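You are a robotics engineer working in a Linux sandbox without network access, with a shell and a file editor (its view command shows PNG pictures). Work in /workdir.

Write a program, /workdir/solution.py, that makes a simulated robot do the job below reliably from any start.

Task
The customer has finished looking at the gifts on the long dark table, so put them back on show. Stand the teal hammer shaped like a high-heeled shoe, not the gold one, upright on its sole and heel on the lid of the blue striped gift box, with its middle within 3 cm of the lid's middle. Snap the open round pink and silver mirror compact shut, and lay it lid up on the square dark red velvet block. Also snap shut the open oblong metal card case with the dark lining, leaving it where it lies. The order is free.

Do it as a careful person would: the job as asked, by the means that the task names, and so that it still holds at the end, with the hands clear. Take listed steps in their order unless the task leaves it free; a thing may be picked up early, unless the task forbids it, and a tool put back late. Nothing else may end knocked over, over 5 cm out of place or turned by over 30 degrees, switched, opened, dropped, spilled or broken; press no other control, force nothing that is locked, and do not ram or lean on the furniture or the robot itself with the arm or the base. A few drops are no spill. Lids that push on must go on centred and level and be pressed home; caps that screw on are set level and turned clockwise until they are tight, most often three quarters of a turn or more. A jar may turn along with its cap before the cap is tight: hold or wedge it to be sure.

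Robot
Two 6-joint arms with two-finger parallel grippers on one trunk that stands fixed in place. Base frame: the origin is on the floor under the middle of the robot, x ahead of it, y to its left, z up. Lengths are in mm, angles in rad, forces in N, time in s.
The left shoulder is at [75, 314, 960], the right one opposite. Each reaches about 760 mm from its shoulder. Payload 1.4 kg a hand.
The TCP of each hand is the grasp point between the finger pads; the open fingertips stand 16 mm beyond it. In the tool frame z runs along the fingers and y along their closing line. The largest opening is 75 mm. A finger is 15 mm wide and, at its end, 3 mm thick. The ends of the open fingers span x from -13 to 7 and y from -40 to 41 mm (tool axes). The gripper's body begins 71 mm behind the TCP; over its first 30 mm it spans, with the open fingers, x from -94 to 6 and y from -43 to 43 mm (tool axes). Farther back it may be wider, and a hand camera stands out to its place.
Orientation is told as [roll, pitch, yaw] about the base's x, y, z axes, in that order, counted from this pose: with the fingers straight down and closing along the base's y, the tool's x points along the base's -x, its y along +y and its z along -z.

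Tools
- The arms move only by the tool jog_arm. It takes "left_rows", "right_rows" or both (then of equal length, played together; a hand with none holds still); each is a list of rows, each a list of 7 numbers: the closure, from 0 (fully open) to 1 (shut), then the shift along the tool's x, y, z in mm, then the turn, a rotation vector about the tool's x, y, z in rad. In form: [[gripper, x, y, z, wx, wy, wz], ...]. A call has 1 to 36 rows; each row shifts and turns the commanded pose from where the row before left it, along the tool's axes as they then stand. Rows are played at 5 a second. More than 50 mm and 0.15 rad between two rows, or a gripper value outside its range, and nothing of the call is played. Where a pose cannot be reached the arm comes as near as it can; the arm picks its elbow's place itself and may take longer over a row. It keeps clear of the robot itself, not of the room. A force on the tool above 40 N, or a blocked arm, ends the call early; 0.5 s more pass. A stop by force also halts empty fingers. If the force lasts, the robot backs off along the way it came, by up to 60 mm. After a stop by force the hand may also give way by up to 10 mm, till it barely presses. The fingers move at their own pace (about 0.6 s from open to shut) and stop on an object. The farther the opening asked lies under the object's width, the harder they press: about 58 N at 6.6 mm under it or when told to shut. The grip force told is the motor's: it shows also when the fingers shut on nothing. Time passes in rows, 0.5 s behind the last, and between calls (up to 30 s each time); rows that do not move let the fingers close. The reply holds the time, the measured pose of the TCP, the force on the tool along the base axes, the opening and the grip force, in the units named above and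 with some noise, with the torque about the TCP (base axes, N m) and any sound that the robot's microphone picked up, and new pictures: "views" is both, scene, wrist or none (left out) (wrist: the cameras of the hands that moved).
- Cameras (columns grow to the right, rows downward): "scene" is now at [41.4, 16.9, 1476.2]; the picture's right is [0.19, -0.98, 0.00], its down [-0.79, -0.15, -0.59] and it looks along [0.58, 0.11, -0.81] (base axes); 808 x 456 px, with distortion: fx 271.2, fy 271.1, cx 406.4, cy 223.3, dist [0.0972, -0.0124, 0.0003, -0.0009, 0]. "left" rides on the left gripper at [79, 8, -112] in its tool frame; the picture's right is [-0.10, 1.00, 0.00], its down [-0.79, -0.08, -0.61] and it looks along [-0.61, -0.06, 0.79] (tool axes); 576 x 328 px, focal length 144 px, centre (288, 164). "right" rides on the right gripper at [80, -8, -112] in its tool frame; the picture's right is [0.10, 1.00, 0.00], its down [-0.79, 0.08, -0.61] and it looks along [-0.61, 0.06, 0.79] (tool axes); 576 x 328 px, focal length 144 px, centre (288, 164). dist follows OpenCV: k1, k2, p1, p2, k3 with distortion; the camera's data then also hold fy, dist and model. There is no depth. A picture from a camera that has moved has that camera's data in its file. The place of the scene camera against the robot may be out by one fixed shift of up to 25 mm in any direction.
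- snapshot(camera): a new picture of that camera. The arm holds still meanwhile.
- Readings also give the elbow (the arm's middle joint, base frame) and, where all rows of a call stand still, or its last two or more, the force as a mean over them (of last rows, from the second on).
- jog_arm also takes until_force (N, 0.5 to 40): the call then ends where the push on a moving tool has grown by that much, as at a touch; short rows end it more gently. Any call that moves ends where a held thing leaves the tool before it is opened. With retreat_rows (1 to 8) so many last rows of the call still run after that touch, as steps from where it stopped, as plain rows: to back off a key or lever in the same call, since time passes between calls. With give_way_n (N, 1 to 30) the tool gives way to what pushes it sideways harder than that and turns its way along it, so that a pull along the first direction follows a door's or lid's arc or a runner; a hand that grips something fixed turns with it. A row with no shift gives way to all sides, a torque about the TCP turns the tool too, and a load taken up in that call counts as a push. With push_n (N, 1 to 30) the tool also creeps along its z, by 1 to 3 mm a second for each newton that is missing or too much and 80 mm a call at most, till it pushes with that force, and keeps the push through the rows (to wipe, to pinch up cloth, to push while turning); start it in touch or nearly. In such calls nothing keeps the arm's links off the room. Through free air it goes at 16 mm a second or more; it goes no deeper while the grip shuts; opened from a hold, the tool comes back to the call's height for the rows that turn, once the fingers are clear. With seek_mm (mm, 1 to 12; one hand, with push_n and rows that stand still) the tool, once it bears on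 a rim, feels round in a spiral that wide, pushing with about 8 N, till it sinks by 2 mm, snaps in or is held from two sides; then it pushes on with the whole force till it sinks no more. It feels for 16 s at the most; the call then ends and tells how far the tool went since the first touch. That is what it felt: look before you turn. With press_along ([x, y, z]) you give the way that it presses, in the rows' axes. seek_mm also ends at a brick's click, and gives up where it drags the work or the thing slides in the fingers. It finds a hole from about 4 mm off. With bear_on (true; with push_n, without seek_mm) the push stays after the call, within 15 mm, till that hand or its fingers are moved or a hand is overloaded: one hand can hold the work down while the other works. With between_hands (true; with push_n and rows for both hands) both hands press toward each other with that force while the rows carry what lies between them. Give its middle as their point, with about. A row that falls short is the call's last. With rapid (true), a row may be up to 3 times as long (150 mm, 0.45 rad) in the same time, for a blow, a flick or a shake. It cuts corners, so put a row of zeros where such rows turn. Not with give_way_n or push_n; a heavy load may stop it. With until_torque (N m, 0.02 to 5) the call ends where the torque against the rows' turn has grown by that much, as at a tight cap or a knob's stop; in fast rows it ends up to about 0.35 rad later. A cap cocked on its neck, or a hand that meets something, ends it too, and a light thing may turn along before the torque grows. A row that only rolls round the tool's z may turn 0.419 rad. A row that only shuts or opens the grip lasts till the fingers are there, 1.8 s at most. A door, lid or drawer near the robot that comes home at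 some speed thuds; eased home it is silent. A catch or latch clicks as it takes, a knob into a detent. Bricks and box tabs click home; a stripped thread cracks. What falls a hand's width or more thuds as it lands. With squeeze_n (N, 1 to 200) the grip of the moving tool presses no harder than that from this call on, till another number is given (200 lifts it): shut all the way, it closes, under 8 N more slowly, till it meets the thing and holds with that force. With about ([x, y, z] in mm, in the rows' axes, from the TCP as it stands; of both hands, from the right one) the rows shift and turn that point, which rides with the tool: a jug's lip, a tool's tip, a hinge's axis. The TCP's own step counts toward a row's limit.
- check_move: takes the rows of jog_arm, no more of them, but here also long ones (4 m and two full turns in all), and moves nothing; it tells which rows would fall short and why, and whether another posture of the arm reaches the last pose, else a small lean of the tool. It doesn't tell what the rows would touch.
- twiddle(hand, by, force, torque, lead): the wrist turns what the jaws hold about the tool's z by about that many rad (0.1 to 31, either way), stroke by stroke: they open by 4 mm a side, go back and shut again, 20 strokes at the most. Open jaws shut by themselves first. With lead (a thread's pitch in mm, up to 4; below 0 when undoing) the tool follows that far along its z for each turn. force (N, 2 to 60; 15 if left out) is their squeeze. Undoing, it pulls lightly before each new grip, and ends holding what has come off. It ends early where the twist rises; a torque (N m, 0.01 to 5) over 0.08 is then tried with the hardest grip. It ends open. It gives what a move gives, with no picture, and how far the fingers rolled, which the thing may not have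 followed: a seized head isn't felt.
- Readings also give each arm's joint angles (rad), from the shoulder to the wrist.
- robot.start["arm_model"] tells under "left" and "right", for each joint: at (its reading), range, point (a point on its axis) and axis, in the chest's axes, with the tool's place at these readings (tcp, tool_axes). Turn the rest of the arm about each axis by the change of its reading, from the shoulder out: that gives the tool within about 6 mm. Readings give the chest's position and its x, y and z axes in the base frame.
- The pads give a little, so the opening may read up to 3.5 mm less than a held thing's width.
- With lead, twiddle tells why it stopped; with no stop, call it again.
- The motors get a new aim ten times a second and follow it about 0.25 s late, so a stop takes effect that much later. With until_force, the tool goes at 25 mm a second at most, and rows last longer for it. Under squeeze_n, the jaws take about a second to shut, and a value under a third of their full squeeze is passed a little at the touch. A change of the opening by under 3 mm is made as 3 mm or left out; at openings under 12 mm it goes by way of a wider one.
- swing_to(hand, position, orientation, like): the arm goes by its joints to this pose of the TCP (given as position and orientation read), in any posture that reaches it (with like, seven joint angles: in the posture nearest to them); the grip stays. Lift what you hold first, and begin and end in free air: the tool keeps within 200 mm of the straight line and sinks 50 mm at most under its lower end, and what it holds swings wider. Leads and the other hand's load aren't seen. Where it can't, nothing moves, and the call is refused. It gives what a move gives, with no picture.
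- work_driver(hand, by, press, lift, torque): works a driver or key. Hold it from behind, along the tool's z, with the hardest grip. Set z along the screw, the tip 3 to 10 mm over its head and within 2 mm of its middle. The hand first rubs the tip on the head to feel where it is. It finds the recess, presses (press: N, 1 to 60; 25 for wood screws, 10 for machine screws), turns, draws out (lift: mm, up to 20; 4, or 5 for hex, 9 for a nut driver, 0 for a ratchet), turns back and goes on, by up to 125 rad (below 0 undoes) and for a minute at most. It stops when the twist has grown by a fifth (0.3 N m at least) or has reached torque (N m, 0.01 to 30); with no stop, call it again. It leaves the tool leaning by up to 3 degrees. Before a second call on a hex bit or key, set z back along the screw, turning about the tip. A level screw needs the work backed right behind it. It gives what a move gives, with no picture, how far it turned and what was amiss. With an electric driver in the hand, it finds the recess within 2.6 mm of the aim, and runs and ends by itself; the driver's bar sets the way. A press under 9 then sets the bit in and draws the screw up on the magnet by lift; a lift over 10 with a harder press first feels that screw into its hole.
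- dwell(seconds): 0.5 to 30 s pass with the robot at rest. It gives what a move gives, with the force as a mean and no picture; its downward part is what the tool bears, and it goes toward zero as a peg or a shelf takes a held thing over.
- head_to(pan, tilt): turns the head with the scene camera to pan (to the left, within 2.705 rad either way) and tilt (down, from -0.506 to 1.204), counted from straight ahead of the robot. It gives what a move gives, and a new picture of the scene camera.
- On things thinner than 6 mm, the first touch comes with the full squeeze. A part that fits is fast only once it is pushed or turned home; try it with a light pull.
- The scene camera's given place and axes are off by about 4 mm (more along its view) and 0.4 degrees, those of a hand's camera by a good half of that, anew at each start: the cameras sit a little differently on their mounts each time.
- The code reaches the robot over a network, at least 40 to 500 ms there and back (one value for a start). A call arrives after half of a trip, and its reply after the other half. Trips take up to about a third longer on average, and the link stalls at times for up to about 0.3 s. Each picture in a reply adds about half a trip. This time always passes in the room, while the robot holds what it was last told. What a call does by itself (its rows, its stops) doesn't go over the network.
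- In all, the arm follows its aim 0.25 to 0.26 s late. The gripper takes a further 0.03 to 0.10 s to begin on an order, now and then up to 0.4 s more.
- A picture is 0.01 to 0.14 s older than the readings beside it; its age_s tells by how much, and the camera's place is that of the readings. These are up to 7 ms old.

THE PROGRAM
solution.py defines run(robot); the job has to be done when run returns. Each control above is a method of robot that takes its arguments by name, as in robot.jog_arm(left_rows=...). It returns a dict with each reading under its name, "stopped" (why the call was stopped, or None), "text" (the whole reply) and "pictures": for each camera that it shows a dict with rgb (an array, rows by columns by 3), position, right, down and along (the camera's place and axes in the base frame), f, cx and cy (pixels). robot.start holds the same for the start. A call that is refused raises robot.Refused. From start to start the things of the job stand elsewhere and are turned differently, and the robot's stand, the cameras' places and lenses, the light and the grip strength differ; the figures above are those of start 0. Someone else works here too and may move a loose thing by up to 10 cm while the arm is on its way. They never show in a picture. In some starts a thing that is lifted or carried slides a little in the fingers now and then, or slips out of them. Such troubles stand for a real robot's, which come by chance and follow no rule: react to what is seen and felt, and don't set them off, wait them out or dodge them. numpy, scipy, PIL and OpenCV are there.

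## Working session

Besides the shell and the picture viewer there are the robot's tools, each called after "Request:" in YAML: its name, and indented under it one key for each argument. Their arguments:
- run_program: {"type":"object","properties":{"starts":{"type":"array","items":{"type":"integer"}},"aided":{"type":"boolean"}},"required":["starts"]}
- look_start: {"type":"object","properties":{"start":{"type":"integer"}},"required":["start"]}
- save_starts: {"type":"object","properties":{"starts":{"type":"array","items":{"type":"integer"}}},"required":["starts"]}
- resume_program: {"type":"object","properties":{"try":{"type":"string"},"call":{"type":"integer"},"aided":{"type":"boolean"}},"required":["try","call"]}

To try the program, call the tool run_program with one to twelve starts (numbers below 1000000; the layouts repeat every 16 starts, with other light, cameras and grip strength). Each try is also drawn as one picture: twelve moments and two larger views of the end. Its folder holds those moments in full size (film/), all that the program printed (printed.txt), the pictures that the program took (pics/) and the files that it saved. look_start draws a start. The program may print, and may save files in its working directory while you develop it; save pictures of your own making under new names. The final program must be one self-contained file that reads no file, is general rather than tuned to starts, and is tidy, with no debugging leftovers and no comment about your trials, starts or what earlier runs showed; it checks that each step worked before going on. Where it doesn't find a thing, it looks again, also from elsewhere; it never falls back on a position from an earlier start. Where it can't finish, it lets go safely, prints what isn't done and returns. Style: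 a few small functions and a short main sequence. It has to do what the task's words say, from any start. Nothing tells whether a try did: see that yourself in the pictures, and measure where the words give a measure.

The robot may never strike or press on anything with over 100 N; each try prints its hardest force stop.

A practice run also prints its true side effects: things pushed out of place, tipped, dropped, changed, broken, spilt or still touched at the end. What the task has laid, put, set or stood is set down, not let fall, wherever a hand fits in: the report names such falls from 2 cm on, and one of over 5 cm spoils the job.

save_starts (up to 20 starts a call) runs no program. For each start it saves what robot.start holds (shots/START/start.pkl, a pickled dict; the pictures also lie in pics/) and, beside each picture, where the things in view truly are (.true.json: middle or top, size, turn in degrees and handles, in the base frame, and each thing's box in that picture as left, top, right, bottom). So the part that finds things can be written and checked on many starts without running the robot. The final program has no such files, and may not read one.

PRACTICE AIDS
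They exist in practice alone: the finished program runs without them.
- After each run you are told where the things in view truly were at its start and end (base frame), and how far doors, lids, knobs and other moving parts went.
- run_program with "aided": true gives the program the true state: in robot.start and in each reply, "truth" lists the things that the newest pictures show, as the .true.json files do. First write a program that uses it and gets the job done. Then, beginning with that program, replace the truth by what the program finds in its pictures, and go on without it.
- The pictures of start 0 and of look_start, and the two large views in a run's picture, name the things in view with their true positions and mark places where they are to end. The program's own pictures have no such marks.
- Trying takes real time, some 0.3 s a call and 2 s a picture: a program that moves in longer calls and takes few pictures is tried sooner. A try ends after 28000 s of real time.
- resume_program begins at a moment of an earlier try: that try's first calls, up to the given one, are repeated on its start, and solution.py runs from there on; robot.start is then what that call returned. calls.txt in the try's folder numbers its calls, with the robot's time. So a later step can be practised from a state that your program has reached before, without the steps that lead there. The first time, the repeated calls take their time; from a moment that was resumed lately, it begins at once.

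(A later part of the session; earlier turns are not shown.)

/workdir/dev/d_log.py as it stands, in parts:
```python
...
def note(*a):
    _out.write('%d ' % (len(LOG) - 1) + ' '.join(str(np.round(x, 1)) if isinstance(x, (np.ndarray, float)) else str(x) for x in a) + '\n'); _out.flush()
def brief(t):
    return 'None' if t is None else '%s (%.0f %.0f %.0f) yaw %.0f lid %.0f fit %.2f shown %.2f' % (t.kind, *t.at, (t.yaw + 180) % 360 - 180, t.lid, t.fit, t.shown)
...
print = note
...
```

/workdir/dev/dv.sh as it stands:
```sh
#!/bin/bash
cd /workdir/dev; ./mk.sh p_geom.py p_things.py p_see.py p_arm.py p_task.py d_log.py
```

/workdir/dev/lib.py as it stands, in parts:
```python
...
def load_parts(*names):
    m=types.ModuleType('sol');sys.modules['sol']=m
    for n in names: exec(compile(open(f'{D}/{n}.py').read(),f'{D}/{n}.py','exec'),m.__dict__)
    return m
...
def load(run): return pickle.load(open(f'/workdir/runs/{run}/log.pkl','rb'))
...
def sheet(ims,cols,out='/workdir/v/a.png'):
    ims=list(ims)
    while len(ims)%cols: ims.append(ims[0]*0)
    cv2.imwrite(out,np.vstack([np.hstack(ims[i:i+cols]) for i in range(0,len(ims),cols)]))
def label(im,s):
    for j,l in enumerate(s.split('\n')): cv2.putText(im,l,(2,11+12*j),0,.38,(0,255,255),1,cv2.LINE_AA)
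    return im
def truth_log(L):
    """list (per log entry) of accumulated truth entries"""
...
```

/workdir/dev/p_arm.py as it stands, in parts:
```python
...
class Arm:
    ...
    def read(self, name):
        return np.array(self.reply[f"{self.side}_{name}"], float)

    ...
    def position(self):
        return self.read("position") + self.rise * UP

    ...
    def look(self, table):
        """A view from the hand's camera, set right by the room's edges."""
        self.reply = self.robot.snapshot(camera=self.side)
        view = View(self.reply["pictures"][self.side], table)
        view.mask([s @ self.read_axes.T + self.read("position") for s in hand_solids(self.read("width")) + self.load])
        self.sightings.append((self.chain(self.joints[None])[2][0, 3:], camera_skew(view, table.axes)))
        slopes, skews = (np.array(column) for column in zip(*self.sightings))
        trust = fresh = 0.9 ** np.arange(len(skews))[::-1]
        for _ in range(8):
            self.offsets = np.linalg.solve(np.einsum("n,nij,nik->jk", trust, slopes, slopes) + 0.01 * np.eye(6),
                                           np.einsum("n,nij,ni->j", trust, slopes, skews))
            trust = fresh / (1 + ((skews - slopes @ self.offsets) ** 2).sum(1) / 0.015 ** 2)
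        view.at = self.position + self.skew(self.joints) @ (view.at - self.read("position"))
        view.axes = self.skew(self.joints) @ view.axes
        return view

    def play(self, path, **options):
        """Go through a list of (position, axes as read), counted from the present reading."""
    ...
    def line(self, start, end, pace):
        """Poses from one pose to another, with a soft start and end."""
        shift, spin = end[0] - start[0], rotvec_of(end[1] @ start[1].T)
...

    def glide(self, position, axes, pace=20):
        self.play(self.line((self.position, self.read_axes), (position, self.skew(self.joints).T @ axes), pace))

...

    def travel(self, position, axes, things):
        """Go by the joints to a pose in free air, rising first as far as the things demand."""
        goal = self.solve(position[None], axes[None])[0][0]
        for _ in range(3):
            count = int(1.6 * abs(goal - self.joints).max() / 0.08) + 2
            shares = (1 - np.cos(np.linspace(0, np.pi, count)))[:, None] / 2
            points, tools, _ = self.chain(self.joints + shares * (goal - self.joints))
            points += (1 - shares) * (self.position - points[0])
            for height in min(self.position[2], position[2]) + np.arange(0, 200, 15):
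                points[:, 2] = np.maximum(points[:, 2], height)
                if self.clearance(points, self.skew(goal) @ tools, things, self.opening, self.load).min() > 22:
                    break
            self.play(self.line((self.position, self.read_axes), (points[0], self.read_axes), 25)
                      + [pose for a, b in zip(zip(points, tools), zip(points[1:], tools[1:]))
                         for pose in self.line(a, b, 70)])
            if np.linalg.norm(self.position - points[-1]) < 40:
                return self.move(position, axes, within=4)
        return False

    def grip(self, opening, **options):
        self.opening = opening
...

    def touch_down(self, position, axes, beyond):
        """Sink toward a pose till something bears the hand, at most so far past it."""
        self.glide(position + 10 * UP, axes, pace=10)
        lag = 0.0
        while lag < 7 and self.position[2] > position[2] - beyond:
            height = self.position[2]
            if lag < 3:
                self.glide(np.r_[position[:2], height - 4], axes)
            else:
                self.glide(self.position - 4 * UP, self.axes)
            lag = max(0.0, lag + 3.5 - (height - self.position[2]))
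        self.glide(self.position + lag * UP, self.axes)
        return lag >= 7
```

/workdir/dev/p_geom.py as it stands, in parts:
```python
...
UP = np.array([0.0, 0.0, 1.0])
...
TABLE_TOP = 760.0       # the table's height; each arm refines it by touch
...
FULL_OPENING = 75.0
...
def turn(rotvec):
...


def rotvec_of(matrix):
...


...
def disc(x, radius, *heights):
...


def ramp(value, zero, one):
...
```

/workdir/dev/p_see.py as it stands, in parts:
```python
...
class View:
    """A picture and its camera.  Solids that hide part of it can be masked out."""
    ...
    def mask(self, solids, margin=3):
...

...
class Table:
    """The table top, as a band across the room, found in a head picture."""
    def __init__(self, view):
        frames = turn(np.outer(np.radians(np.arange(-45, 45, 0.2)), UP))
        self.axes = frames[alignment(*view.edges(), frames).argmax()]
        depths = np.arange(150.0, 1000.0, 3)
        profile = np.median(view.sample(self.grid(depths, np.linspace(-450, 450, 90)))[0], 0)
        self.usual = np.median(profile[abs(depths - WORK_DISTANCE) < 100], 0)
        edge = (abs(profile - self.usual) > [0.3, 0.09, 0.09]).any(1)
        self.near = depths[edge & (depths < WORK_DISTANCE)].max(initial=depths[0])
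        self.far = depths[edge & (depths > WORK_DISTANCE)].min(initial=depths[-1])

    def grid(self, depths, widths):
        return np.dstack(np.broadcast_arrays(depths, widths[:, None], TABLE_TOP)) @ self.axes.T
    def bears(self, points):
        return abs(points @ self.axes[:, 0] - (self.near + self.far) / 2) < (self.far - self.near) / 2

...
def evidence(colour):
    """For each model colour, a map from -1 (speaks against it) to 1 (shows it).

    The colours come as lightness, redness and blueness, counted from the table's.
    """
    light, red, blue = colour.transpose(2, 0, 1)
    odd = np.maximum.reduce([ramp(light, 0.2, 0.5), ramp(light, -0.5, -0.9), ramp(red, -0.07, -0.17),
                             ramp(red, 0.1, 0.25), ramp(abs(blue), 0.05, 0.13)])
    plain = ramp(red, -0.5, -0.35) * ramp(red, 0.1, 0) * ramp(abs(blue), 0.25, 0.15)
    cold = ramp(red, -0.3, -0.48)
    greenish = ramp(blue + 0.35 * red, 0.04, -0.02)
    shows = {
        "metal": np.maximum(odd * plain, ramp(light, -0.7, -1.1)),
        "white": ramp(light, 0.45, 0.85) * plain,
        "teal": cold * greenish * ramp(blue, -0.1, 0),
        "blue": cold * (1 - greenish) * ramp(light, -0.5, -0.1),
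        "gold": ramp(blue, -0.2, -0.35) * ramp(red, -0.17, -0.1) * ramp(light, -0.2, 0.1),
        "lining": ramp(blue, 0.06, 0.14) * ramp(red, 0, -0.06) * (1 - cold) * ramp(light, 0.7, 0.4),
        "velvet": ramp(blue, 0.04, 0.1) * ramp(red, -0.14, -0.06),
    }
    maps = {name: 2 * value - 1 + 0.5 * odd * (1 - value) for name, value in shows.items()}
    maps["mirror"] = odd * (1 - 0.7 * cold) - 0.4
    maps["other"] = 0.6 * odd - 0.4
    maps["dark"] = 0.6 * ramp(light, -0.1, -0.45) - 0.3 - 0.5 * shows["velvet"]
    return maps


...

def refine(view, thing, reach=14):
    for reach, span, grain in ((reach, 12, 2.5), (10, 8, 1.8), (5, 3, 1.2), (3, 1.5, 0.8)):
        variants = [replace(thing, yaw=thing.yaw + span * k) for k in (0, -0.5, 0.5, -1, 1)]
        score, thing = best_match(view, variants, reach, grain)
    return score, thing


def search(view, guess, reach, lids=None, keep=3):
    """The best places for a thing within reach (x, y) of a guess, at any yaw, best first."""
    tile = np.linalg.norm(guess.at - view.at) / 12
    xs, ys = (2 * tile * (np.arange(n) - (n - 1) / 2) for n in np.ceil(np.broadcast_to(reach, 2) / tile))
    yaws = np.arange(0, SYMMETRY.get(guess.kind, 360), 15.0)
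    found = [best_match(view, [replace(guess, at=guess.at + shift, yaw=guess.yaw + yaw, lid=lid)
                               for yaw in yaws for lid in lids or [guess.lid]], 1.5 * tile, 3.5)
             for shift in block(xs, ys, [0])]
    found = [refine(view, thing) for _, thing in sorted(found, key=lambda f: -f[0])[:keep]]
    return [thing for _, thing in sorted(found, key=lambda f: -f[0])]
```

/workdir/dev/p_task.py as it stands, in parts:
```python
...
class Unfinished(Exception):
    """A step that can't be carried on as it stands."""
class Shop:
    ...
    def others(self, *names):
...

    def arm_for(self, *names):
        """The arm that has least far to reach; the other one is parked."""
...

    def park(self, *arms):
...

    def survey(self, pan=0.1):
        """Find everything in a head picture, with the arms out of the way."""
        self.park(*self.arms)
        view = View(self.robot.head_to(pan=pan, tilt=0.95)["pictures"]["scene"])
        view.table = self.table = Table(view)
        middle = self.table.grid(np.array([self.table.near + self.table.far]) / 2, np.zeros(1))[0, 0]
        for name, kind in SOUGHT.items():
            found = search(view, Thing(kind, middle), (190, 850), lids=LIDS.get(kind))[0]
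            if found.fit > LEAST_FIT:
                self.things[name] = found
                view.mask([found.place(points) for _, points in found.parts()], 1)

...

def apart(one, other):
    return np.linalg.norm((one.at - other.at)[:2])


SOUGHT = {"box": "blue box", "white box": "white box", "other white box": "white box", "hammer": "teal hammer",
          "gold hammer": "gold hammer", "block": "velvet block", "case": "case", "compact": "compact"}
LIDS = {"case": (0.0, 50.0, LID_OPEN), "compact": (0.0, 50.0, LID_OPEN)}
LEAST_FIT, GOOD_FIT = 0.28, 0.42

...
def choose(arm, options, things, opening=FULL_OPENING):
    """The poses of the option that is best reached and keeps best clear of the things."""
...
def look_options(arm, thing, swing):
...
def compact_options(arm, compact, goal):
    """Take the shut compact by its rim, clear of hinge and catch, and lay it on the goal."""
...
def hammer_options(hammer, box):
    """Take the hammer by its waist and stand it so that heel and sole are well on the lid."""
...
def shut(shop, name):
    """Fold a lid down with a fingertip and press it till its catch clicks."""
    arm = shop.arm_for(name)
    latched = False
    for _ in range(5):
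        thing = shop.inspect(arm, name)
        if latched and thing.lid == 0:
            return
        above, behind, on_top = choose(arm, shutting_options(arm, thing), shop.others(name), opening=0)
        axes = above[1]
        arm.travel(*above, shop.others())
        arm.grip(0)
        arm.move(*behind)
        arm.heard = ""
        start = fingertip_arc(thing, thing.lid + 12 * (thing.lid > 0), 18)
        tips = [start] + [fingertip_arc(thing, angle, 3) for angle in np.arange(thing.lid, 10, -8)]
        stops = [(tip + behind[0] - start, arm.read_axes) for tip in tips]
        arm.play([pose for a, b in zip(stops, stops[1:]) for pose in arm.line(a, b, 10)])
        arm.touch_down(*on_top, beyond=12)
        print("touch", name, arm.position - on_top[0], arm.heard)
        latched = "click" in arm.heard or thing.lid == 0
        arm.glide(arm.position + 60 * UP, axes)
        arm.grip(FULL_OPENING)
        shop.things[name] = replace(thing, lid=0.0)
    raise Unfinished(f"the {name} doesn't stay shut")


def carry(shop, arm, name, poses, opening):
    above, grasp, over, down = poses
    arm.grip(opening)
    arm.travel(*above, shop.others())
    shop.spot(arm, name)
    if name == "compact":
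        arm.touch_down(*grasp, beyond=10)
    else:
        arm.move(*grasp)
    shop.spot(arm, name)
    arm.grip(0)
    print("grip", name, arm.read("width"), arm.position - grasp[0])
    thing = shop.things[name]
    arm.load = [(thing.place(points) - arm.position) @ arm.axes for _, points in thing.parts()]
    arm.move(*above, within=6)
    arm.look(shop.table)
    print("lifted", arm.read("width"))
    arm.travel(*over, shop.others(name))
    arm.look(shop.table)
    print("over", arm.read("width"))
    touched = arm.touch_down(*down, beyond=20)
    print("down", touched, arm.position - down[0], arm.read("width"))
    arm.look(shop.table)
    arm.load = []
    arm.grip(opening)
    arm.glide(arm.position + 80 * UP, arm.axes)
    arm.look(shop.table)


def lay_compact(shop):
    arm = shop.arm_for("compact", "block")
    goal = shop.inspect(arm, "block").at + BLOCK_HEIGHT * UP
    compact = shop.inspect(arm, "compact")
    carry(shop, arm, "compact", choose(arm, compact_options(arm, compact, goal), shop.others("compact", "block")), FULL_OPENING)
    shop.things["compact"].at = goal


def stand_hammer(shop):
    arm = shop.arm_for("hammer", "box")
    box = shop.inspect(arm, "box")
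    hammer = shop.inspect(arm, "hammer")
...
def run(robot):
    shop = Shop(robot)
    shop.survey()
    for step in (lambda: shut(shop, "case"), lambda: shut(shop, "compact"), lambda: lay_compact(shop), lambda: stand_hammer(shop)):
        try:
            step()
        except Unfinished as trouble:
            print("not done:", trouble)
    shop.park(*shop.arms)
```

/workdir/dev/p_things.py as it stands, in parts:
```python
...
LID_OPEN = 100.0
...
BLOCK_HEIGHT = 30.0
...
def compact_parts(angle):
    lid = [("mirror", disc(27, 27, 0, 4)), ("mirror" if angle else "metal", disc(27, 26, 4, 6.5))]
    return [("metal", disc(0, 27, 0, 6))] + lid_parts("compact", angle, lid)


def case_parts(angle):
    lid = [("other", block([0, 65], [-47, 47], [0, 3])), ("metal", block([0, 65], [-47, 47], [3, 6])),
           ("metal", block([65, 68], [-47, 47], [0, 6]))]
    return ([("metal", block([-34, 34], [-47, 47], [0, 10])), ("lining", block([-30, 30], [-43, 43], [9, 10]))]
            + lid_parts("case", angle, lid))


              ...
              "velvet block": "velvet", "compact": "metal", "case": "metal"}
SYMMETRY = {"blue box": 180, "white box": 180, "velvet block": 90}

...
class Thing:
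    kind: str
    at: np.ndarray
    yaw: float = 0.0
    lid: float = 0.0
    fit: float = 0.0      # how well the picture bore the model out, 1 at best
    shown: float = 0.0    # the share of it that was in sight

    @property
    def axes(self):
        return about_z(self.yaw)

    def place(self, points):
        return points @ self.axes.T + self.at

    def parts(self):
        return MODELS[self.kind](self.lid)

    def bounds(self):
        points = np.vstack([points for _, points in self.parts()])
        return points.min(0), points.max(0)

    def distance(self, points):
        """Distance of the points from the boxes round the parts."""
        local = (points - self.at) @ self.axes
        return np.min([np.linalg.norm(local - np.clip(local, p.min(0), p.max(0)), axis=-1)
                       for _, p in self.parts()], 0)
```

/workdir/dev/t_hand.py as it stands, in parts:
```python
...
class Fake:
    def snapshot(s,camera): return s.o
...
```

```bash
cd /workdir/dev; python3 - <<'E'
s=open('p_arm.py').read()
s=s.replace('''        self.reply = self.robot.snapshot(camera=self.side)
''','''        self.play([(self.position, self.read_axes)], views="wrist")
''')
open('p_arm.py','w').write(s)
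E
./dv.sh; wc -l p_*.py; cat ../runs/006_start1/trace.txt | head -12
```

```text
829 ../solution.py
  190 p_arm.py
   57 p_geom.py
  209 p_see.py
  236 p_task.py
   92 p_things.py
  784 total
6 survey blue box (542 173 760) yaw 90 lid 0 fit 0.74 shown 1.00
6 survey teal hammer (416 463 760) yaw 1 lid 0 fit 0.55 shown 1.00
6 survey gold hammer (508 542 760) yaw -1 lid 0 fit 0.52 shown 1.00
6 survey velvet block (540 -123 760) yaw 20 lid 0 fit 0.61 shown 1.00
6 survey case (383 172 760) yaw -89 lid 100 fit 0.72 shown 1.00
6 survey compact (432 -61 760) yaw -95 lid 100 fit 0.88 shown 1.00
10 Traceback (most recent call last):
  File "solution.py", line 825, in run
    _run(Rec(robot))
    ~~~~^^^^^^^^^^^^
  File "solution.py", line 781, in run
    step()
```

Request:
run_program:
  starts: [1]
  aided: true

```text
start 1: the program ran to its end; ended at 246 s after 131 calls; force stops 0; side effects: none; picture: runs/007_start1/film.png
truly, at the start (base frame, mm): shoe hammer middle [414.0, 474.0, 798.0], turned 0.0 degrees; stock box lid middle [540.0, 183.0, 823.0], turned -90.0 degrees; pink mirror compact lid middle [438.0, -18.0, 793.0], turned to 100.1 degrees (shut 0.0, open 115.0); mirror compact middle [429.0, -52.0, 763.0], turned -14.0 degrees; velvet plinth middle [541.0, -115.0, 775.0], turned -160.0 degrees; teal card case lid middle [380.0, 226.0, 803.0], turned to 100.0 degrees (shut 0.0, open 115.0); card case middle [380.0, 183.0, 765.0], turned -90.0 degrees; velvet corner middle [523.0, -154.0, 791.0], turned to 14.0 degrees (shut 0.0, open 26.0); stock box middle [540.0, 183.0, 794.0], turned -90.0 degrees
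truly, at the end (base frame, mm): shoe hammer middle [547.0, 172.0, 871.0], turned -59.0 degrees; stock box lid middle [540.0, 183.0, 823.0], turned -90.0 degrees; pink mirror compact lid middle [543.0, -122.0, 800.0], turned to -0.0 degrees (shut 0.0, open 115.0); mirror compact middle [543.0, -122.0, 793.0], turned -27.0 degrees; velvet plinth middle [541.0, -116.0, 775.0], turned -160.0 degrees; teal card case lid middle [380.0, 179.0, 773.0], turned to -0.0 degrees (shut 0.0, open 115.0); order pad middle [420.0, 726.0, 766.0], turned -86.0 degrees; shoe hammer middle [505.0, 553.0, 798.0], turned 0.0 degrees; stock box lid middle [500.0, -526.0, 815.0], turned -89.0 degrees; stock box middle [500.0, -526.0, 790.0], turned -89.0 degrees
truly, parts that move: pink mirror compact lid turns from 0 (shut) to 115 (open) degrees: 100.1 at the start, -0 to 100.1 on the way, -0 at the end; teal card case lid turns from 0 (shut) to 115 (open) degrees: 100 at the start, -0 to 100 on the way, -0 at the end; velvet corner turns from 0 (shut) to 26 (open) degrees: 14 at the start, 14 to 14 on the way, 14 at the end; brass tack slides from 0 (shut) to 9 (open) mm: 0 at the start, 0 to 0 on the way, 0 at the end
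```

```bash
cd /workdir; cat runs/007_start1/trace.txt
```

```text
6 survey blue box (542 172 760) yaw 90 lid 0 fit 0.73 shown 1.00
6 survey teal hammer (416 463 760) yaw 1 lid 0 fit 0.55 shown 1.00
6 survey gold hammer (507 542 760) yaw -1 lid 0 fit 0.49 shown 1.00
6 survey velvet block (540 -123 760) yaw 20 lid 0 fit 0.60 shown 1.00
6 survey case (383 172 760) yaw -89 lid 100 fit 0.72 shown 1.00
6 survey compact (432 -61 760) yaw -95 lid 100 fit 0.88 shown 1.00
11 spot case case (381 186 760) yaw -90 lid 100 fit 0.88 shown 1.00
11 plan [380. 263. 825.] h-19 t-0
20   ! click
24 touch case [-0.4 -0.8  0.4] click
29 spot case case (382 184 760) yaw -92 lid 0 fit 0.78 shown 1.00
36 spot compact compact (433 -47 760) yaw -100 lid 100 fit 0.82 shown 0.98
36 plan [440.  14. 812.] h34 t8
48   ! click
50 touch compact [ 0.  -0.7  8.9] click
55 spot compact compact (431 -65 760) yaw -88 lid 0 fit 0.48 shown 1.00
58 spot block velvet block (545 -116 760) yaw 20 lid 0 fit 0.61 shown 1.00
61 spot compact compact (430 -65 760) yaw -98 lid 0 fit 0.48 shown 1.00
61 plan [426. -68. 776.] h32 t15 [ 540. -118.  806.] h21 t15
65 spot compact compact (436 -61 760) yaw -100 lid 0 fit 0.72 shown 1.00
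74 spot compact compact (442 -58 760) yaw -35 lid 100 fit 0.85 shown 0.85
75 grip compact 52.7 [1.9 0.6 4.3]
78 lifted 52.7
81 over 52.7
88 down True [0.6 0.2 4.1] 52.7
99 spot box blue box (542 183 760) yaw 91 lid 0 fit 0.67 shown 0.96
102 spot hammer teal hammer (412 472 760) yaw 0 lid 0 fit 0.51 shown 1.00
102 plan [382. 472. 812.] h-0 t42 [531. 202. 885.] h-59 t42
106 spot hammer teal hammer (411 468 760) yaw -2 lid 0 fit 0.45 shown 1.00
109 spot hammer teal hammer (406 466 760) yaw -5 lid 0 fit 0.50 shown 0.98
110 grip hammer 27.2 [ 0.6 -0.8 -1.3]
113 lifted 27.2
116 over 27.2
124 down True [ 0.9 -0.5  0. ] 27.2
```

View /workdir/runs/007_start1/film.png

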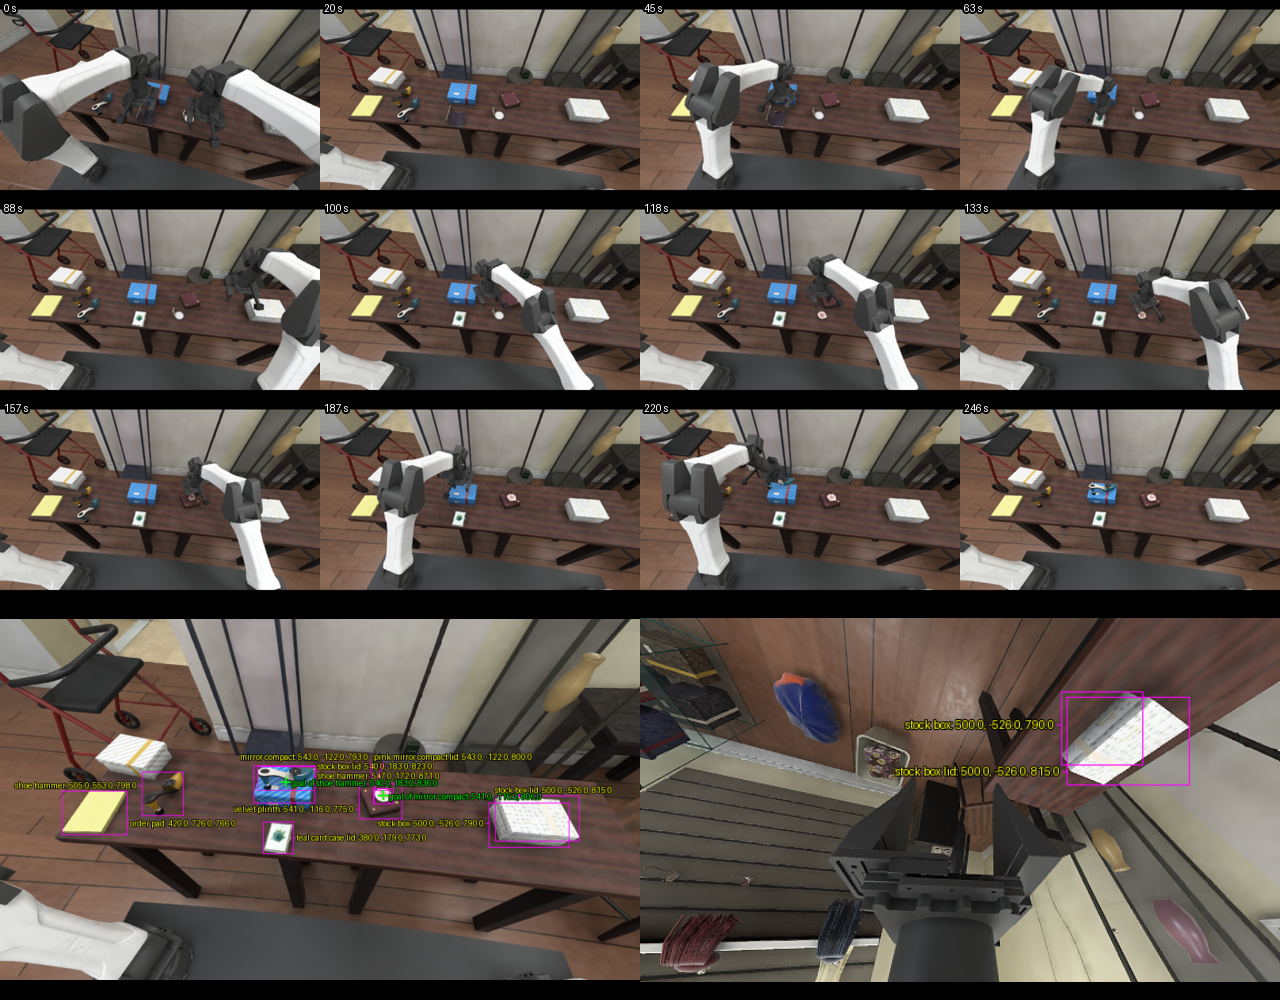

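```bash
cd /workdir/dev; cat > w.py <<'E'
# w.py run idx... : wrist/scene pictures of log entries, with the spotted model if noted
from lib import *
S=load_parts('p_geom','p_things','p_see','p_arm')
run=sys.argv[1];L=load(run);ims=[]
sel=[int(a) for a in sys.argv[2:]]
if len(sel)==2 and sel[1]<0: sel=[i for i in range(sel[0],min(-sel[1]+1,len(L)))]
for i in sel:
    for c,p in L[i][2].get('pictures',{}).items():
        im=p['rgb'][...,::-1];im=im[:260,110:470] if c!='scene' else cv2.resize(im[100:330,200:520],(360,260))
        ims.append(label((255*(im/255)**.75).astype(np.uint8).copy(),f'{run} {i} {c}'))
sheet(ims,min(5,len(ims)))
E
python3 w.py 007_start1 29 -131
```

```text
(no output)
```

View /workdir/v/a.png

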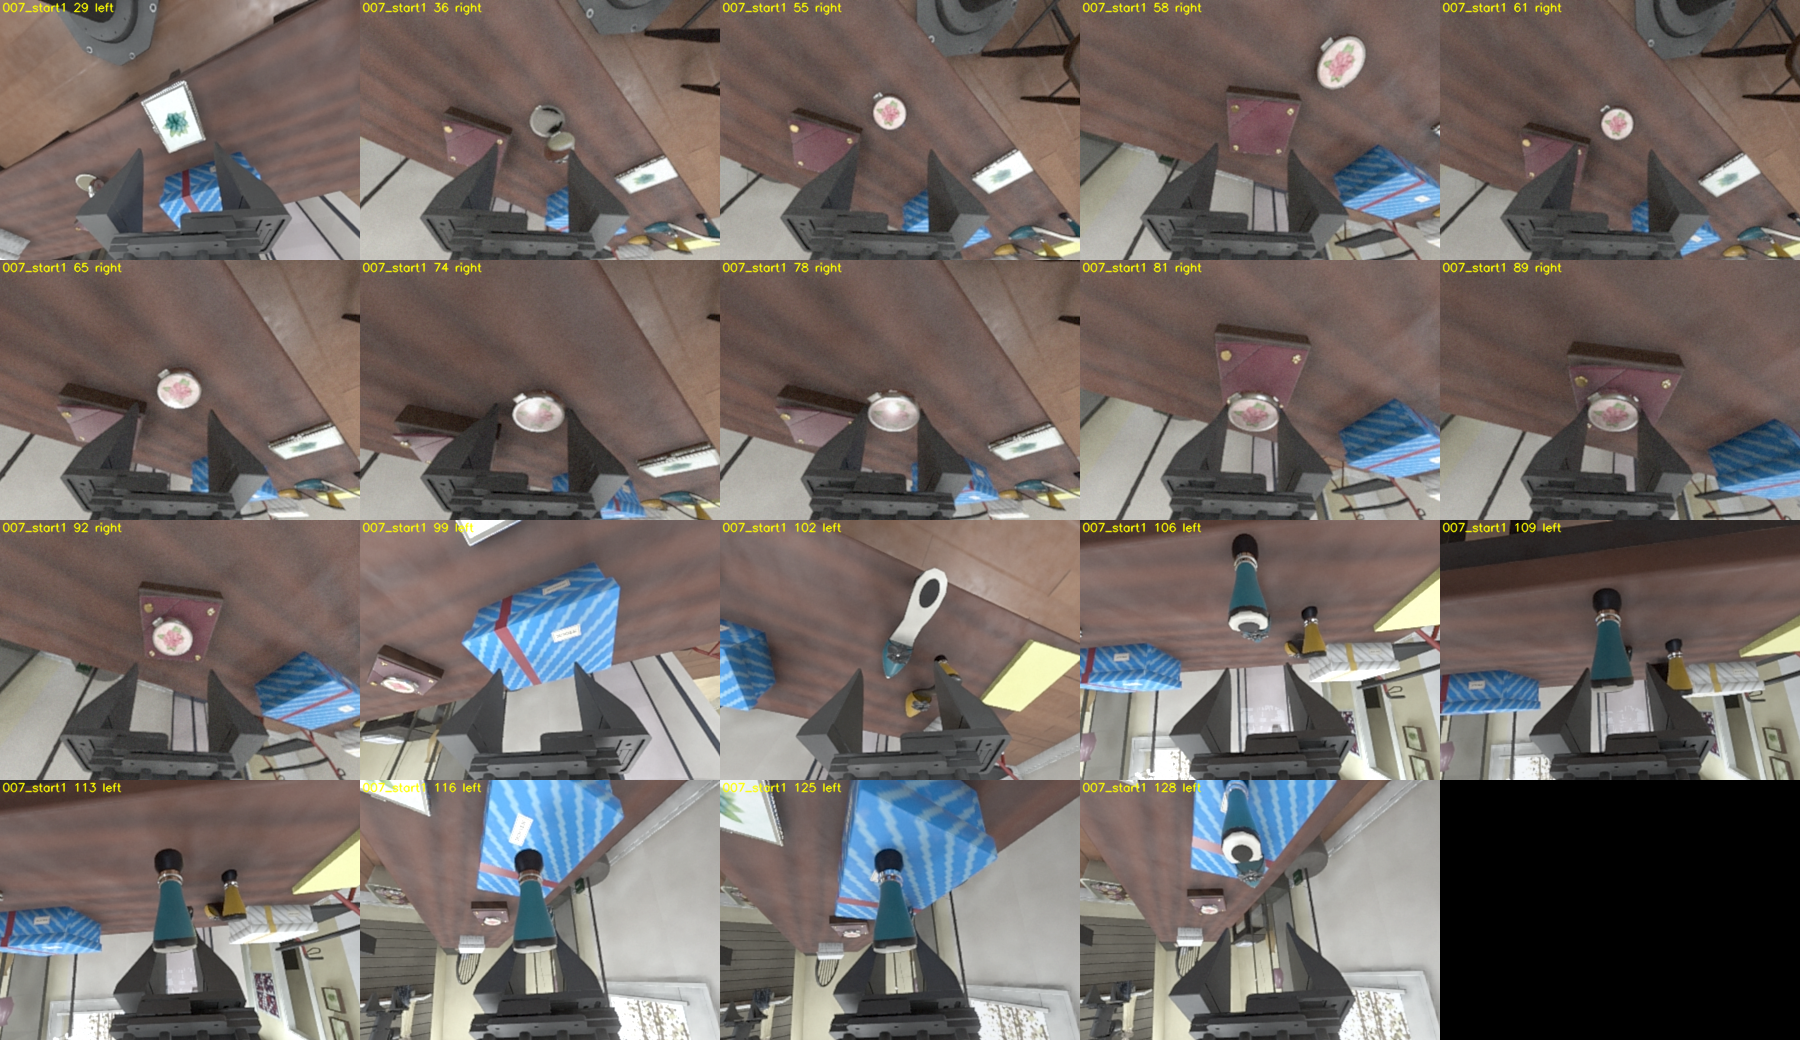

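```bash
cd /workdir/dev; cat > z.py <<'E'
from lib import *
from scipy.spatial.transform import Rotation as Rot
L=load(sys.argv[1]);TL=truth_log(L)
for i in range(int(sys.argv[2]),int(sys.argv[3])+1):
    n,k,o=L[i]
    for side in('left','right'):
        if side+'_rows' in k:
            r=np.array(k[side+'_rows']);po=[x[2] for x in L[:i] if side+'_position' in x[2]][-1]
            R=Rot.from_euler('xyz',po[side+'_orientation']).as_matrix()@np.diag([-1,1,-1]);d=np.zeros(3)
            for x in r: d+=R@x[1:4];R=R@Rot.from_rotvec(x[4:]).as_matrix()
            print(i,side[0],len(r),'cmd',d.round(1),'moved',(np.array(o[side+'_position'])-po[side+'_position']).round(1),'z',o[side+'_position'][2],'F',o[side+'_force'],'w',o[side+'_width'],o[side+'_finger_force'],o.get('heard',''))
E
python3 z.py 007_start1 15 25; python3 z.py 007_start1 40 51; python3 z.py 007_start1 66 75;  python3 z.py 007_start1 117 127
```

```text
15 l 5 cmd [  1.1   0.2 -52.8] moved [  7.   -0.6 -43.8] z 833.9 F [-2.5, -0.6, 3.1] w 0.0 42.8 
16 l 1 cmd [-5.9  0.8 -9. ] moved [-7.2  1.2 -9.9] z 824.0 F [1.0, -0.4, 0.9] w 0.0 43.4 
17 l 27 cmd [  1.3 -90.7 -18.5] moved [  0.4 -89.5 -17.5] z 806.5 F [-0.9, 1.9, 1.2] w 0.0 43.3 
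18 l 1 cmd [ 0.9 -4.2 -4.5] moved [ 0.8 -4.3 -5. ] z 801.5 F [-1.2, 1.4, 0.7] w 0.0 43.0 
19 l 1 cmd [ 0.1  0.1 -4. ] moved [ 0.5 -1.  -5.1] z 796.4 F [-2.3, 1.9, 2.7] w 0.0 43.3 
20 l 1 cmd [-0.4  1.1 -4. ] moved [ 0.3  0.3 -2.4] z 794.0 F [0.8, 0.8, 1.2] w 0.0 43.4 click
21 l 1 cmd [-0.7  0.8 -4. ] moved [-0.8  0.3 -1.8] z 792.2 F [-2.7, 1.0, 3.7] w 0.0 43.5 
22 l 1 cmd [ 0.1  0.5 -4. ] moved [ 0.1  0.1 -0.2] z 792.0 F [-2.2, 1.5, 5.2] w 0.0 42.9 
23 l 1 cmd [ 0. -0. -4.] moved [ 0.1  0.2 -0.1] z 791.9 F [-2.7, 1.0, 8.6] w 0.0 43.1 
24 l 1 cmd [ 0.  -0.   9.5] moved [-0.5 -0.6  0.5] z 792.4 F [0.4, -0.1, 2.7] w 0.0 43.4 
25 l 5 cmd [ 0. -0. 60.] moved [-5.8  3.1 46.5] z 838.9 F [0.1, -0.3, -1.8] w 0.0 43.4 
40 r 2 cmd [0. 0. 0.] moved [-0.4  0.4  1.4] z 869.2 F [-1.2, -0.7, -0.9] w 0.0 43.2 
41 r 5 cmd [ -0.2  -1.1 -57.6] moved [ -1.3   0.5 -56.2] z 813.0 F [3.2, 2.5, 0.1] w 0.0 43.6 
42 r 1 cmd [ 1.1 -1.6 -1.4] moved [-1.5 -2.4 -7.1] z 805.9 F [2.5, 0.5, 0.3] w 0.0 43.1 
43 r 1 cmd [2.6 0.8 5.7] moved [3.5 1.7 7.6] z 813.5 F [-2.7, -1.4, -1.1] w 0.0 43.4 
44 r 1 cmd [-0.9 -0.9 -1.9] moved [-1.5 -1.4 -3.8] z 809.7 F [4.6, 3.1, 0.3] w 0.0 43.4 
45 r 15 cmd [-11.9 -74.3  -9.8] moved [-11.6 -71.7 -11.6] z 798.1 F [3.5, 4.1, 0.0] w 0.0 42.8 
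46 r 1 cmd [-0.7 -5.4  0.5] moved [-0.8 -6.7 -1.2] z 796.9 F [4.3, 2.9, -0.9] w 0.0 43.1 
47 r 1 cmd [ 0.1  1.3 -4. ] moved [ 0.7  0.8 -1.6] z 795.3 F [6.6, 4.0, -1.5] w 0.0 42.8 
48 r 1 cmd [-0.6  0.5 -4. ] moved [-1.4 -0.1 -0.4] z 794.9 F [-3.8, -2.3, -0.2] w 0.0 43.8 click
49 r 1 cmd [ 0.  0. -4.] moved [1.8 0.7 0. ] z 794.9 F [1.1, 1.5, 0.3] w 0.0 43.2 
50 r 1 cmd [-0.  -0.   8.5] moved [-1.  -0.8  2.6] z 797.5 F [-2.5, -1.6, -1.7] w 0.0 42.9 
51 r 5 cmd [ 0. -0. 60.] moved [-0.9 -0.6 54.7] z 852.2 F [-1.6, -1.5, -3.0] w 0.0 42.7 
66 r 6 cmd [ -0.2  -0.4 -35.1] moved [  2.1   1.3 -23.7] z 797.1 F [0.2, 1.2, 2.5] w 74.5 0.0 
67 r 1 cmd [-2.3 -1.7 -4. ] moved [-5.  -3.1 -8.3] z 788.8 F [-4.5, -1.5, 0.7] w 74.5 0.0 
68 r 1 cmd [ 2.7  1.4 -4. ] moved [ 2.3  0.6 -3.6] z 785.2 F [-4.0, -1.8, 1.2] w 74.5 0.0 
69 r 1 cmd [ 0.4  0.8 -4. ] moved [ 4.   2.9 -1.3] z 783.9 F [3.3, 2.4, 0.6] w 74.5 0.1 
70 r 1 cmd [-3.6 -2.1 -4. ] moved [-1.9 -0.8 -3.7] z 780.2 F [1.3, 0.4, 3.4] w 74.5 0.0 
71 r 1 cmd [-1.7 -1.3 -4. ] moved [ 0.1 -0.4 -0.3] z 779.9 F [0.4, 1.6, 3.1] w 74.5 0.0 
72 r 1 cmd [ 0.  0. -4.] moved [-0.2  0.1 -0.2] z 779.7 F [2.4, 1.4, 5.5] w 74.5 0.0 
73 r 1 cmd [-0.  -0.   8.5] moved [ 0.3 -0.1  0.5] z 780.2 F [2.5, 1.9, 1.4] w 74.5 0.0 
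74 r 1 cmd [0. 0. 0.] moved [ 0.   0.  -0.1] z 780.1 F [1.1, 1.5, 1.9] w 74.5 0.1 
75 r 2 cmd [0. 0. 0.] moved [ 0.  -0.3 -0.1] z 780.0 F [0.3, 0.3, 2.6] w 52.7 55.8 
117 l 7 cmd [  0.6  -1.1 -39.2] moved [  5.6  -3.2 -35.5] z 898.7 F [1.2, 0.6, -1.6] w 27.2 55.8 
118 l 1 cmd [-5.   2.1 -4. ] moved [-3.9  1.1 -3.5] z 895.2 F [0.2, 0.7, -0.7] w 27.2 55.8 
119 l 1 cmd [-1.1  1.  -4. ] moved [-1.4  0.2 -3.1] z 892.1 F [1.3, 0.4, -0.7] w 27.2 55.9 
120 l 1 cmd [ 0.3  0.8 -4. ] moved [-1.   0.1 -6.5] z 885.6 F [2.5, 0.6, -1.2] w 27.2 56.3 
121 l 1 cmd [ 1.3  0.7 -4. ] moved [ 0.3  0.  -0.7] z 884.9 F [-4.6, 0.2, -0.5] w 27.2 55.7 
122 l 1 cmd [ 1.   0.7 -4. ] moved [ 1.6  0.4 -0.1] z 884.8 F [-0.2, 0.5, 1.1] w 27.2 55.9 
123 l 1 cmd [-0.  0. -4.] moved [ 0.2 -0.2 -0.5] z 884.3 F [0.6, 0.7, 3.5] w 27.2 56.6 
124 l 1 cmd [0.  0.  9.2] moved [0.1 0.  0.7] z 885.0 F [2.5, 0.1, -0.1] w 27.2 56.0 
125 l 1 cmd [0. 0. 0.] moved [ 0.1  0.1 -0.1] z 884.9 F [-1.4, -0.6, -1.4] w 27.2 56.1 
126 l 2 cmd [0. 0. 0.] moved [ 1.7 -0.3  0.7] z 885.6 F [-1.2, 0.4, -0.7] w 58.1 0.1 
127 l 7 cmd [ 0. -0. 80.] moved [ 3.   0.9 78. ] z 963.6 F [-0.9, -0.8, -2.9] w 58.1 0.1 
```

```bash
cd /workdir/dev; python3 - <<'E'
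s=open('p_things.py').read()
s=s.replace('''    lid = [("mirror", disc(27, 27, 0, 4)), ("mirror" if angle else "metal", disc(27, 26, 4, 6.5))]
''','''    lid = [("mirror", disc(27, 27, 0, 4)), ("mirror" if angle else "bright", disc(27, 26, 4, 6.5)),
           ("metal", block([54, 59], [-6, 6], [-1, 3]))]
''')
s=s.replace('''("metal", block([0, 65], [-47, 47], [3, 6])),''','''("bright", block([0, 65], [-47, 47], [3, 6])),''')
open('p_things.py','w').write(s)
s=open('p_see.py').read()
s=s.replace('''        "white": ramp''','''        "bright": ramp(light, 0.15, 0.45) * (1 - cold),
        "white": ramp''')
s=s.replace('''def refine(view, thing, reach=14):
    for reach, span, grain in ((reach, 12, 2.5), (10, 8, 1.8), (5, 3, 1.2), (3, 1.5, 0.8)):
        variants = [replace(thing, yaw=thing.yaw + span * k) for k in (0, -0.5, 0.5, -1, 1)]''','''def refine(view, thing, reach=14, turns=(0, -0.5, 0.5, -1, 1)):
    for reach, span, grain in ((reach, 12, 2.5), (10, 8, 1.8), (5, 3, 1.2), (3, 1.5, 0.8)):
        variants = [replace(thing, yaw=thing.yaw + span * k) for k in turns]''')
open('p_see.py','w').write(s)
s=open('p_arm.py').read()
a=s.index('    def glide');b=s.index('    def travel')
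s=s[:a]+'''    def glide(self, position, axes, pace=20, share=1.0):
        """Go straight toward a pose, by a share of the way, and let the arm come to rest."""
        start = self.position, self.read_axes
        spin = rotvec_of(axes @ self.axes.T)
        path = self.line(start, (start[0] + share * (position - start[0]), turn(share * spin) @ start[1]), pace)
        self.play(path + path[-1:])

    def move(self, position, axes, pace=20, within=2.0):
        """Go straight to a pose and take out what the soft joints leave; tells if it got there."""
        for share in (1, 0.8, 0.7, 0.7, 0.7):
            self.glide(position, axes, pace, share)
            miss = max(np.linalg.norm(position - self.position), 100 * np.linalg.norm(rotvec_of(axes @ self.axes.T)))
            if miss < within:
                break
        return miss < within + 6

'''+s[b:]
a=s.index('    def touch_down')
s=s[:a]+'''    def touch_down(self, position, axes, beyond):
        """Sink toward a pose till something bears the hand, and rest there lightly.

        Gives the height of the touch over the pose, or None if there was none so far past it.
        """
        if self.position[2] > position[2] + 16:
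            self.glide(position + 12 * UP, axes, pace=10)
        lag = 0.0
        while (height := self.position[2] - position[2]) > -beyond:
            if lag > 7 + np.clip(height, 0, 10):
                self.glide(self.position + lag * UP, self.axes)
                return height
            if lag < 3:
                self.glide(np.r_[position[:2], self.position[2] - 4 / 0.7], axes, share=0.7)
            else:
                self.glide(self.position - 4 * UP, self.axes)
            lag = max(0.0, lag + 3.5 - (position[2] + height - self.position[2]))
        return None
'''
open('p_arm.py','w').write(s)
s=open('p_task.py').read()
a=s.index('    def survey');b=s.index('def apart')
s=s[:a]+'''    def perches(self, name):
        """The thing as it would stand in the middle of its goal, if it has one."""
        if GOALS.get(name) not in self.things:
            return []
        goal = self.things[GOALS[name]]
        return [Thing(SOUGHT[name], goal.at + goal.bounds()[1] * UP)]

    def survey(self, pan=0.1):
        """Find everything in a head picture, with the arms out of the way."""
        self.park(*self.arms)
        picture = self.robot.head_to(pan=pan, tilt=0.95)["pictures"]["scene"]
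        self.table, self.things = Table(View(picture)), {}
        for name, kind in SOUGHT.items():
            view = View(picture, self.table)
            found = [search(view, perch, 50) for perch in self.perches(name)]
            if kind in ("white box", "compact"):
                view.mask([thing.place(points) for thing in self.others() for _, points in thing.parts()], 1)
            found.append(search(view, Thing(kind, self.table.middle), (190, 850)))
            best = max(found, key=lambda thing: thing.fit)
            if best.fit > LEAST_FIT:
                self.things[name] = best

    def spot(self, arm, name):
        """Look for a thing from where the hand is, and for what stands near it."""
        view, guess = arm.look(self.table), self.things[name]
        found = search(view, guess, 30) if guess.kind == "compact" else max(
            (refine(view, replace(guess, lid=lid), 35) for lid in LIDS.get(guess.kind, [0])), key=lambda f: f[0])[1]
        if found.fit < GOOD_FIT:
            found = max(found, search(view, guess, 130), key=lambda thing: thing.fit)
        for other, thing in self.things.items():
            if other != name and apart(thing, found) < 200:
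                better = refine(view, thing, 30)[1]
                if better.fit > 0.7 * thing.fit and better.shown > 0.8 and thing.at[2] == TABLE_TOP and not thing.close:
                    self.things[other] = better
        if found.fit > LEAST_FIT:
            self.things[name] = replace(found, close=True)
        return found

    def check(self, arm, name):
        """How far a thing lies from where it is thought to be; None if it isn't seen there."""
        guess = self.things[name]
        found = refine(arm.look(self.table), guess, 20, turns=[0])[1]
        note("check", brief(found), found.at - guess.at)
        return found.at - guess.at if found.fit > LEAST_FIT and apart(found, guess) < 18 else None

    def inspect(self, arm, name):
        """Look at a thing from above, and from other sides till it is plain to see."""
        if name not in self.things:
            raise Unfinished(f"the {name} isn't in sight")
        for swing in (0, 0, 40, -40):
            guess = self.things[name]
            pose = choose(arm, look_options(arm, guess, swing), self.others())[0]
            arm.travel(*pose, self.others())
            found = self.spot(arm, name)
            if found.fit > GOOD_FIT and found.shown > 0.7 and apart(found, guess) < 45:
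                return found
        raise Unfinished(f"the {name} can't be made out")


'''+s[b:]
s=s.replace('''LIDS = {"case": (0.0, 50.0, LID_OPEN), "compact": (0.0, 50.0, LID_OPEN)}
''','''GOALS = {"hammer": "box", "compact": "block"}
''')
a=s.index('        arm.touch_down(*on_top');b=s.index('        latched = "click"')
s=s[:a]+'''        height = arm.touch_down(*on_top, beyond=12)
        print("touch", name, height, arm.heard)
        if "click" in arm.heard and height is not None and abs(height) < 12:
            arm.rise -= height
'''+s[b:]
a=s.index('def carry');b=s.index('def run')
s=s[:a]+'''def carry(shop, arm, name, poses, opening):
    above, grasp, over, down = poses
    arm.grip(opening)
    arm.travel(*above, shop.others())
    shift = shop.check(arm, name)
    if shift is None:
        return
    if name == "compact":
        shop.things[name].at += shift
        print("table", arm.touch_down(grasp[0] + shift, grasp[1], beyond=10))
    else:
        arm.move(*grasp)
    shift = shop.check(arm, name)
    if shift is None:
        arm.move(*above, within=6)
        return
    arm.grip(0)
    print("grip", name, arm.read("width"), arm.position - grasp[0])
    thing = shop.things[name]
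    arm.load = [(thing.place(points) - arm.position) @ arm.axes for _, points in thing.parts()]
    arm.move(*above, within=6)
    arm.look(shop.table)
    print("lifted", arm.read("width"))
    if arm.read("width") > 10:
        arm.travel(*over, shop.others(name))
        arm.look(shop.table)
        print("over", arm.read("width"))
    if arm.read("width") > 10:
        touched = arm.touch_down(*down, beyond=20)
        print("down", touched, arm.position - down[0], arm.read("width"))
        arm.look(shop.table)
    held = arm.read("width") > 10
    arm.load = []
    arm.grip(opening)
    arm.glide(arm.position + 80 * UP, arm.axes)
    if not held:
        raise Unfinished(f"the {name} slipped")
    shop.things[name] = replace(shop.perches(name)[0], yaw=thing.yaw + np.degrees(rotvec_of(down[1] @ grasp[1].T)[2]))


def lay_compact(shop):
    arm = shop.arm_for("compact", "block")
    block = shop.inspect(arm, "block")
    for _ in range(4):
        compact = shop.inspect(arm, "compact")
        if compact.at[2] > TABLE_TOP:
            return
        goal = block.at + BLOCK_HEIGHT * UP
        carry(shop, arm, "compact", choose(arm, compact_options(arm, compact, goal), shop.others("compact", "block")), FULL_OPENING)


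def stand_hammer(shop):
    arm = shop.arm_for("hammer", "box")
    box = shop.inspect(arm, "box")
    for _ in range(4):
        hammer = shop.inspect(arm, "hammer")
        if hammer.at[2] > TABLE_TOP:
            return
        carry(shop, arm, "hammer", choose(arm, hammer_options(hammer, box), shop.others("hammer"), 58), 58)


'''+s[b:]
s=s.replace('''    shop.park(*shop.arms)
''','''    shop.survey()
''')
open('p_task.py','w').write(s)
s=open('p_things.py').read()
s=s.replace('''SYMMETRY =''','''LIDS = {"case": (0.0, 50.0, LID_OPEN), "compact": (0.0, 50.0, LID_OPEN)}
SYMMETRY =''').replace('''in sight
''','''in sight
    close: bool = False   # whether it has been looked at from close by
''')
open('p_things.py','w').write(s)
s=open('p_see.py').read()
s=s.replace('def search(view, guess, reach, lids=None, keep=3):','def search(view, guess, reach):').replace('The best places for a thing within reach (x, y) of a guess, at any yaw, best first.','The best match for a thing within reach (x, y) of a guess, at any yaw.')
s=s.replace('for lid in lids or [guess.lid]]','for lid in LIDS.get(guess.kind, [0])]').replace('[:keep]]','[:3]]').replace('''    return [thing for _, thing in sorted(found, key=lambda f: -f[0])]
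''','''    return max(found, key=lambda f: f[0])[1]
''')
s=s.replace('''initial=depths[-1])
''','''initial=depths[-1])
        self.middle = self.axes @ [(self.near + self.far) / 2, 0, TABLE_TOP]
''').replace('''abs(points @ self.axes[:, 0] - (self.near + self.far) / 2) <''','''abs((points - self.middle) @ self.axes[:, 0]) <''')
open('p_see.py','w').write(s)
E
./dv.sh
```

```text
881 ../solution.py
```

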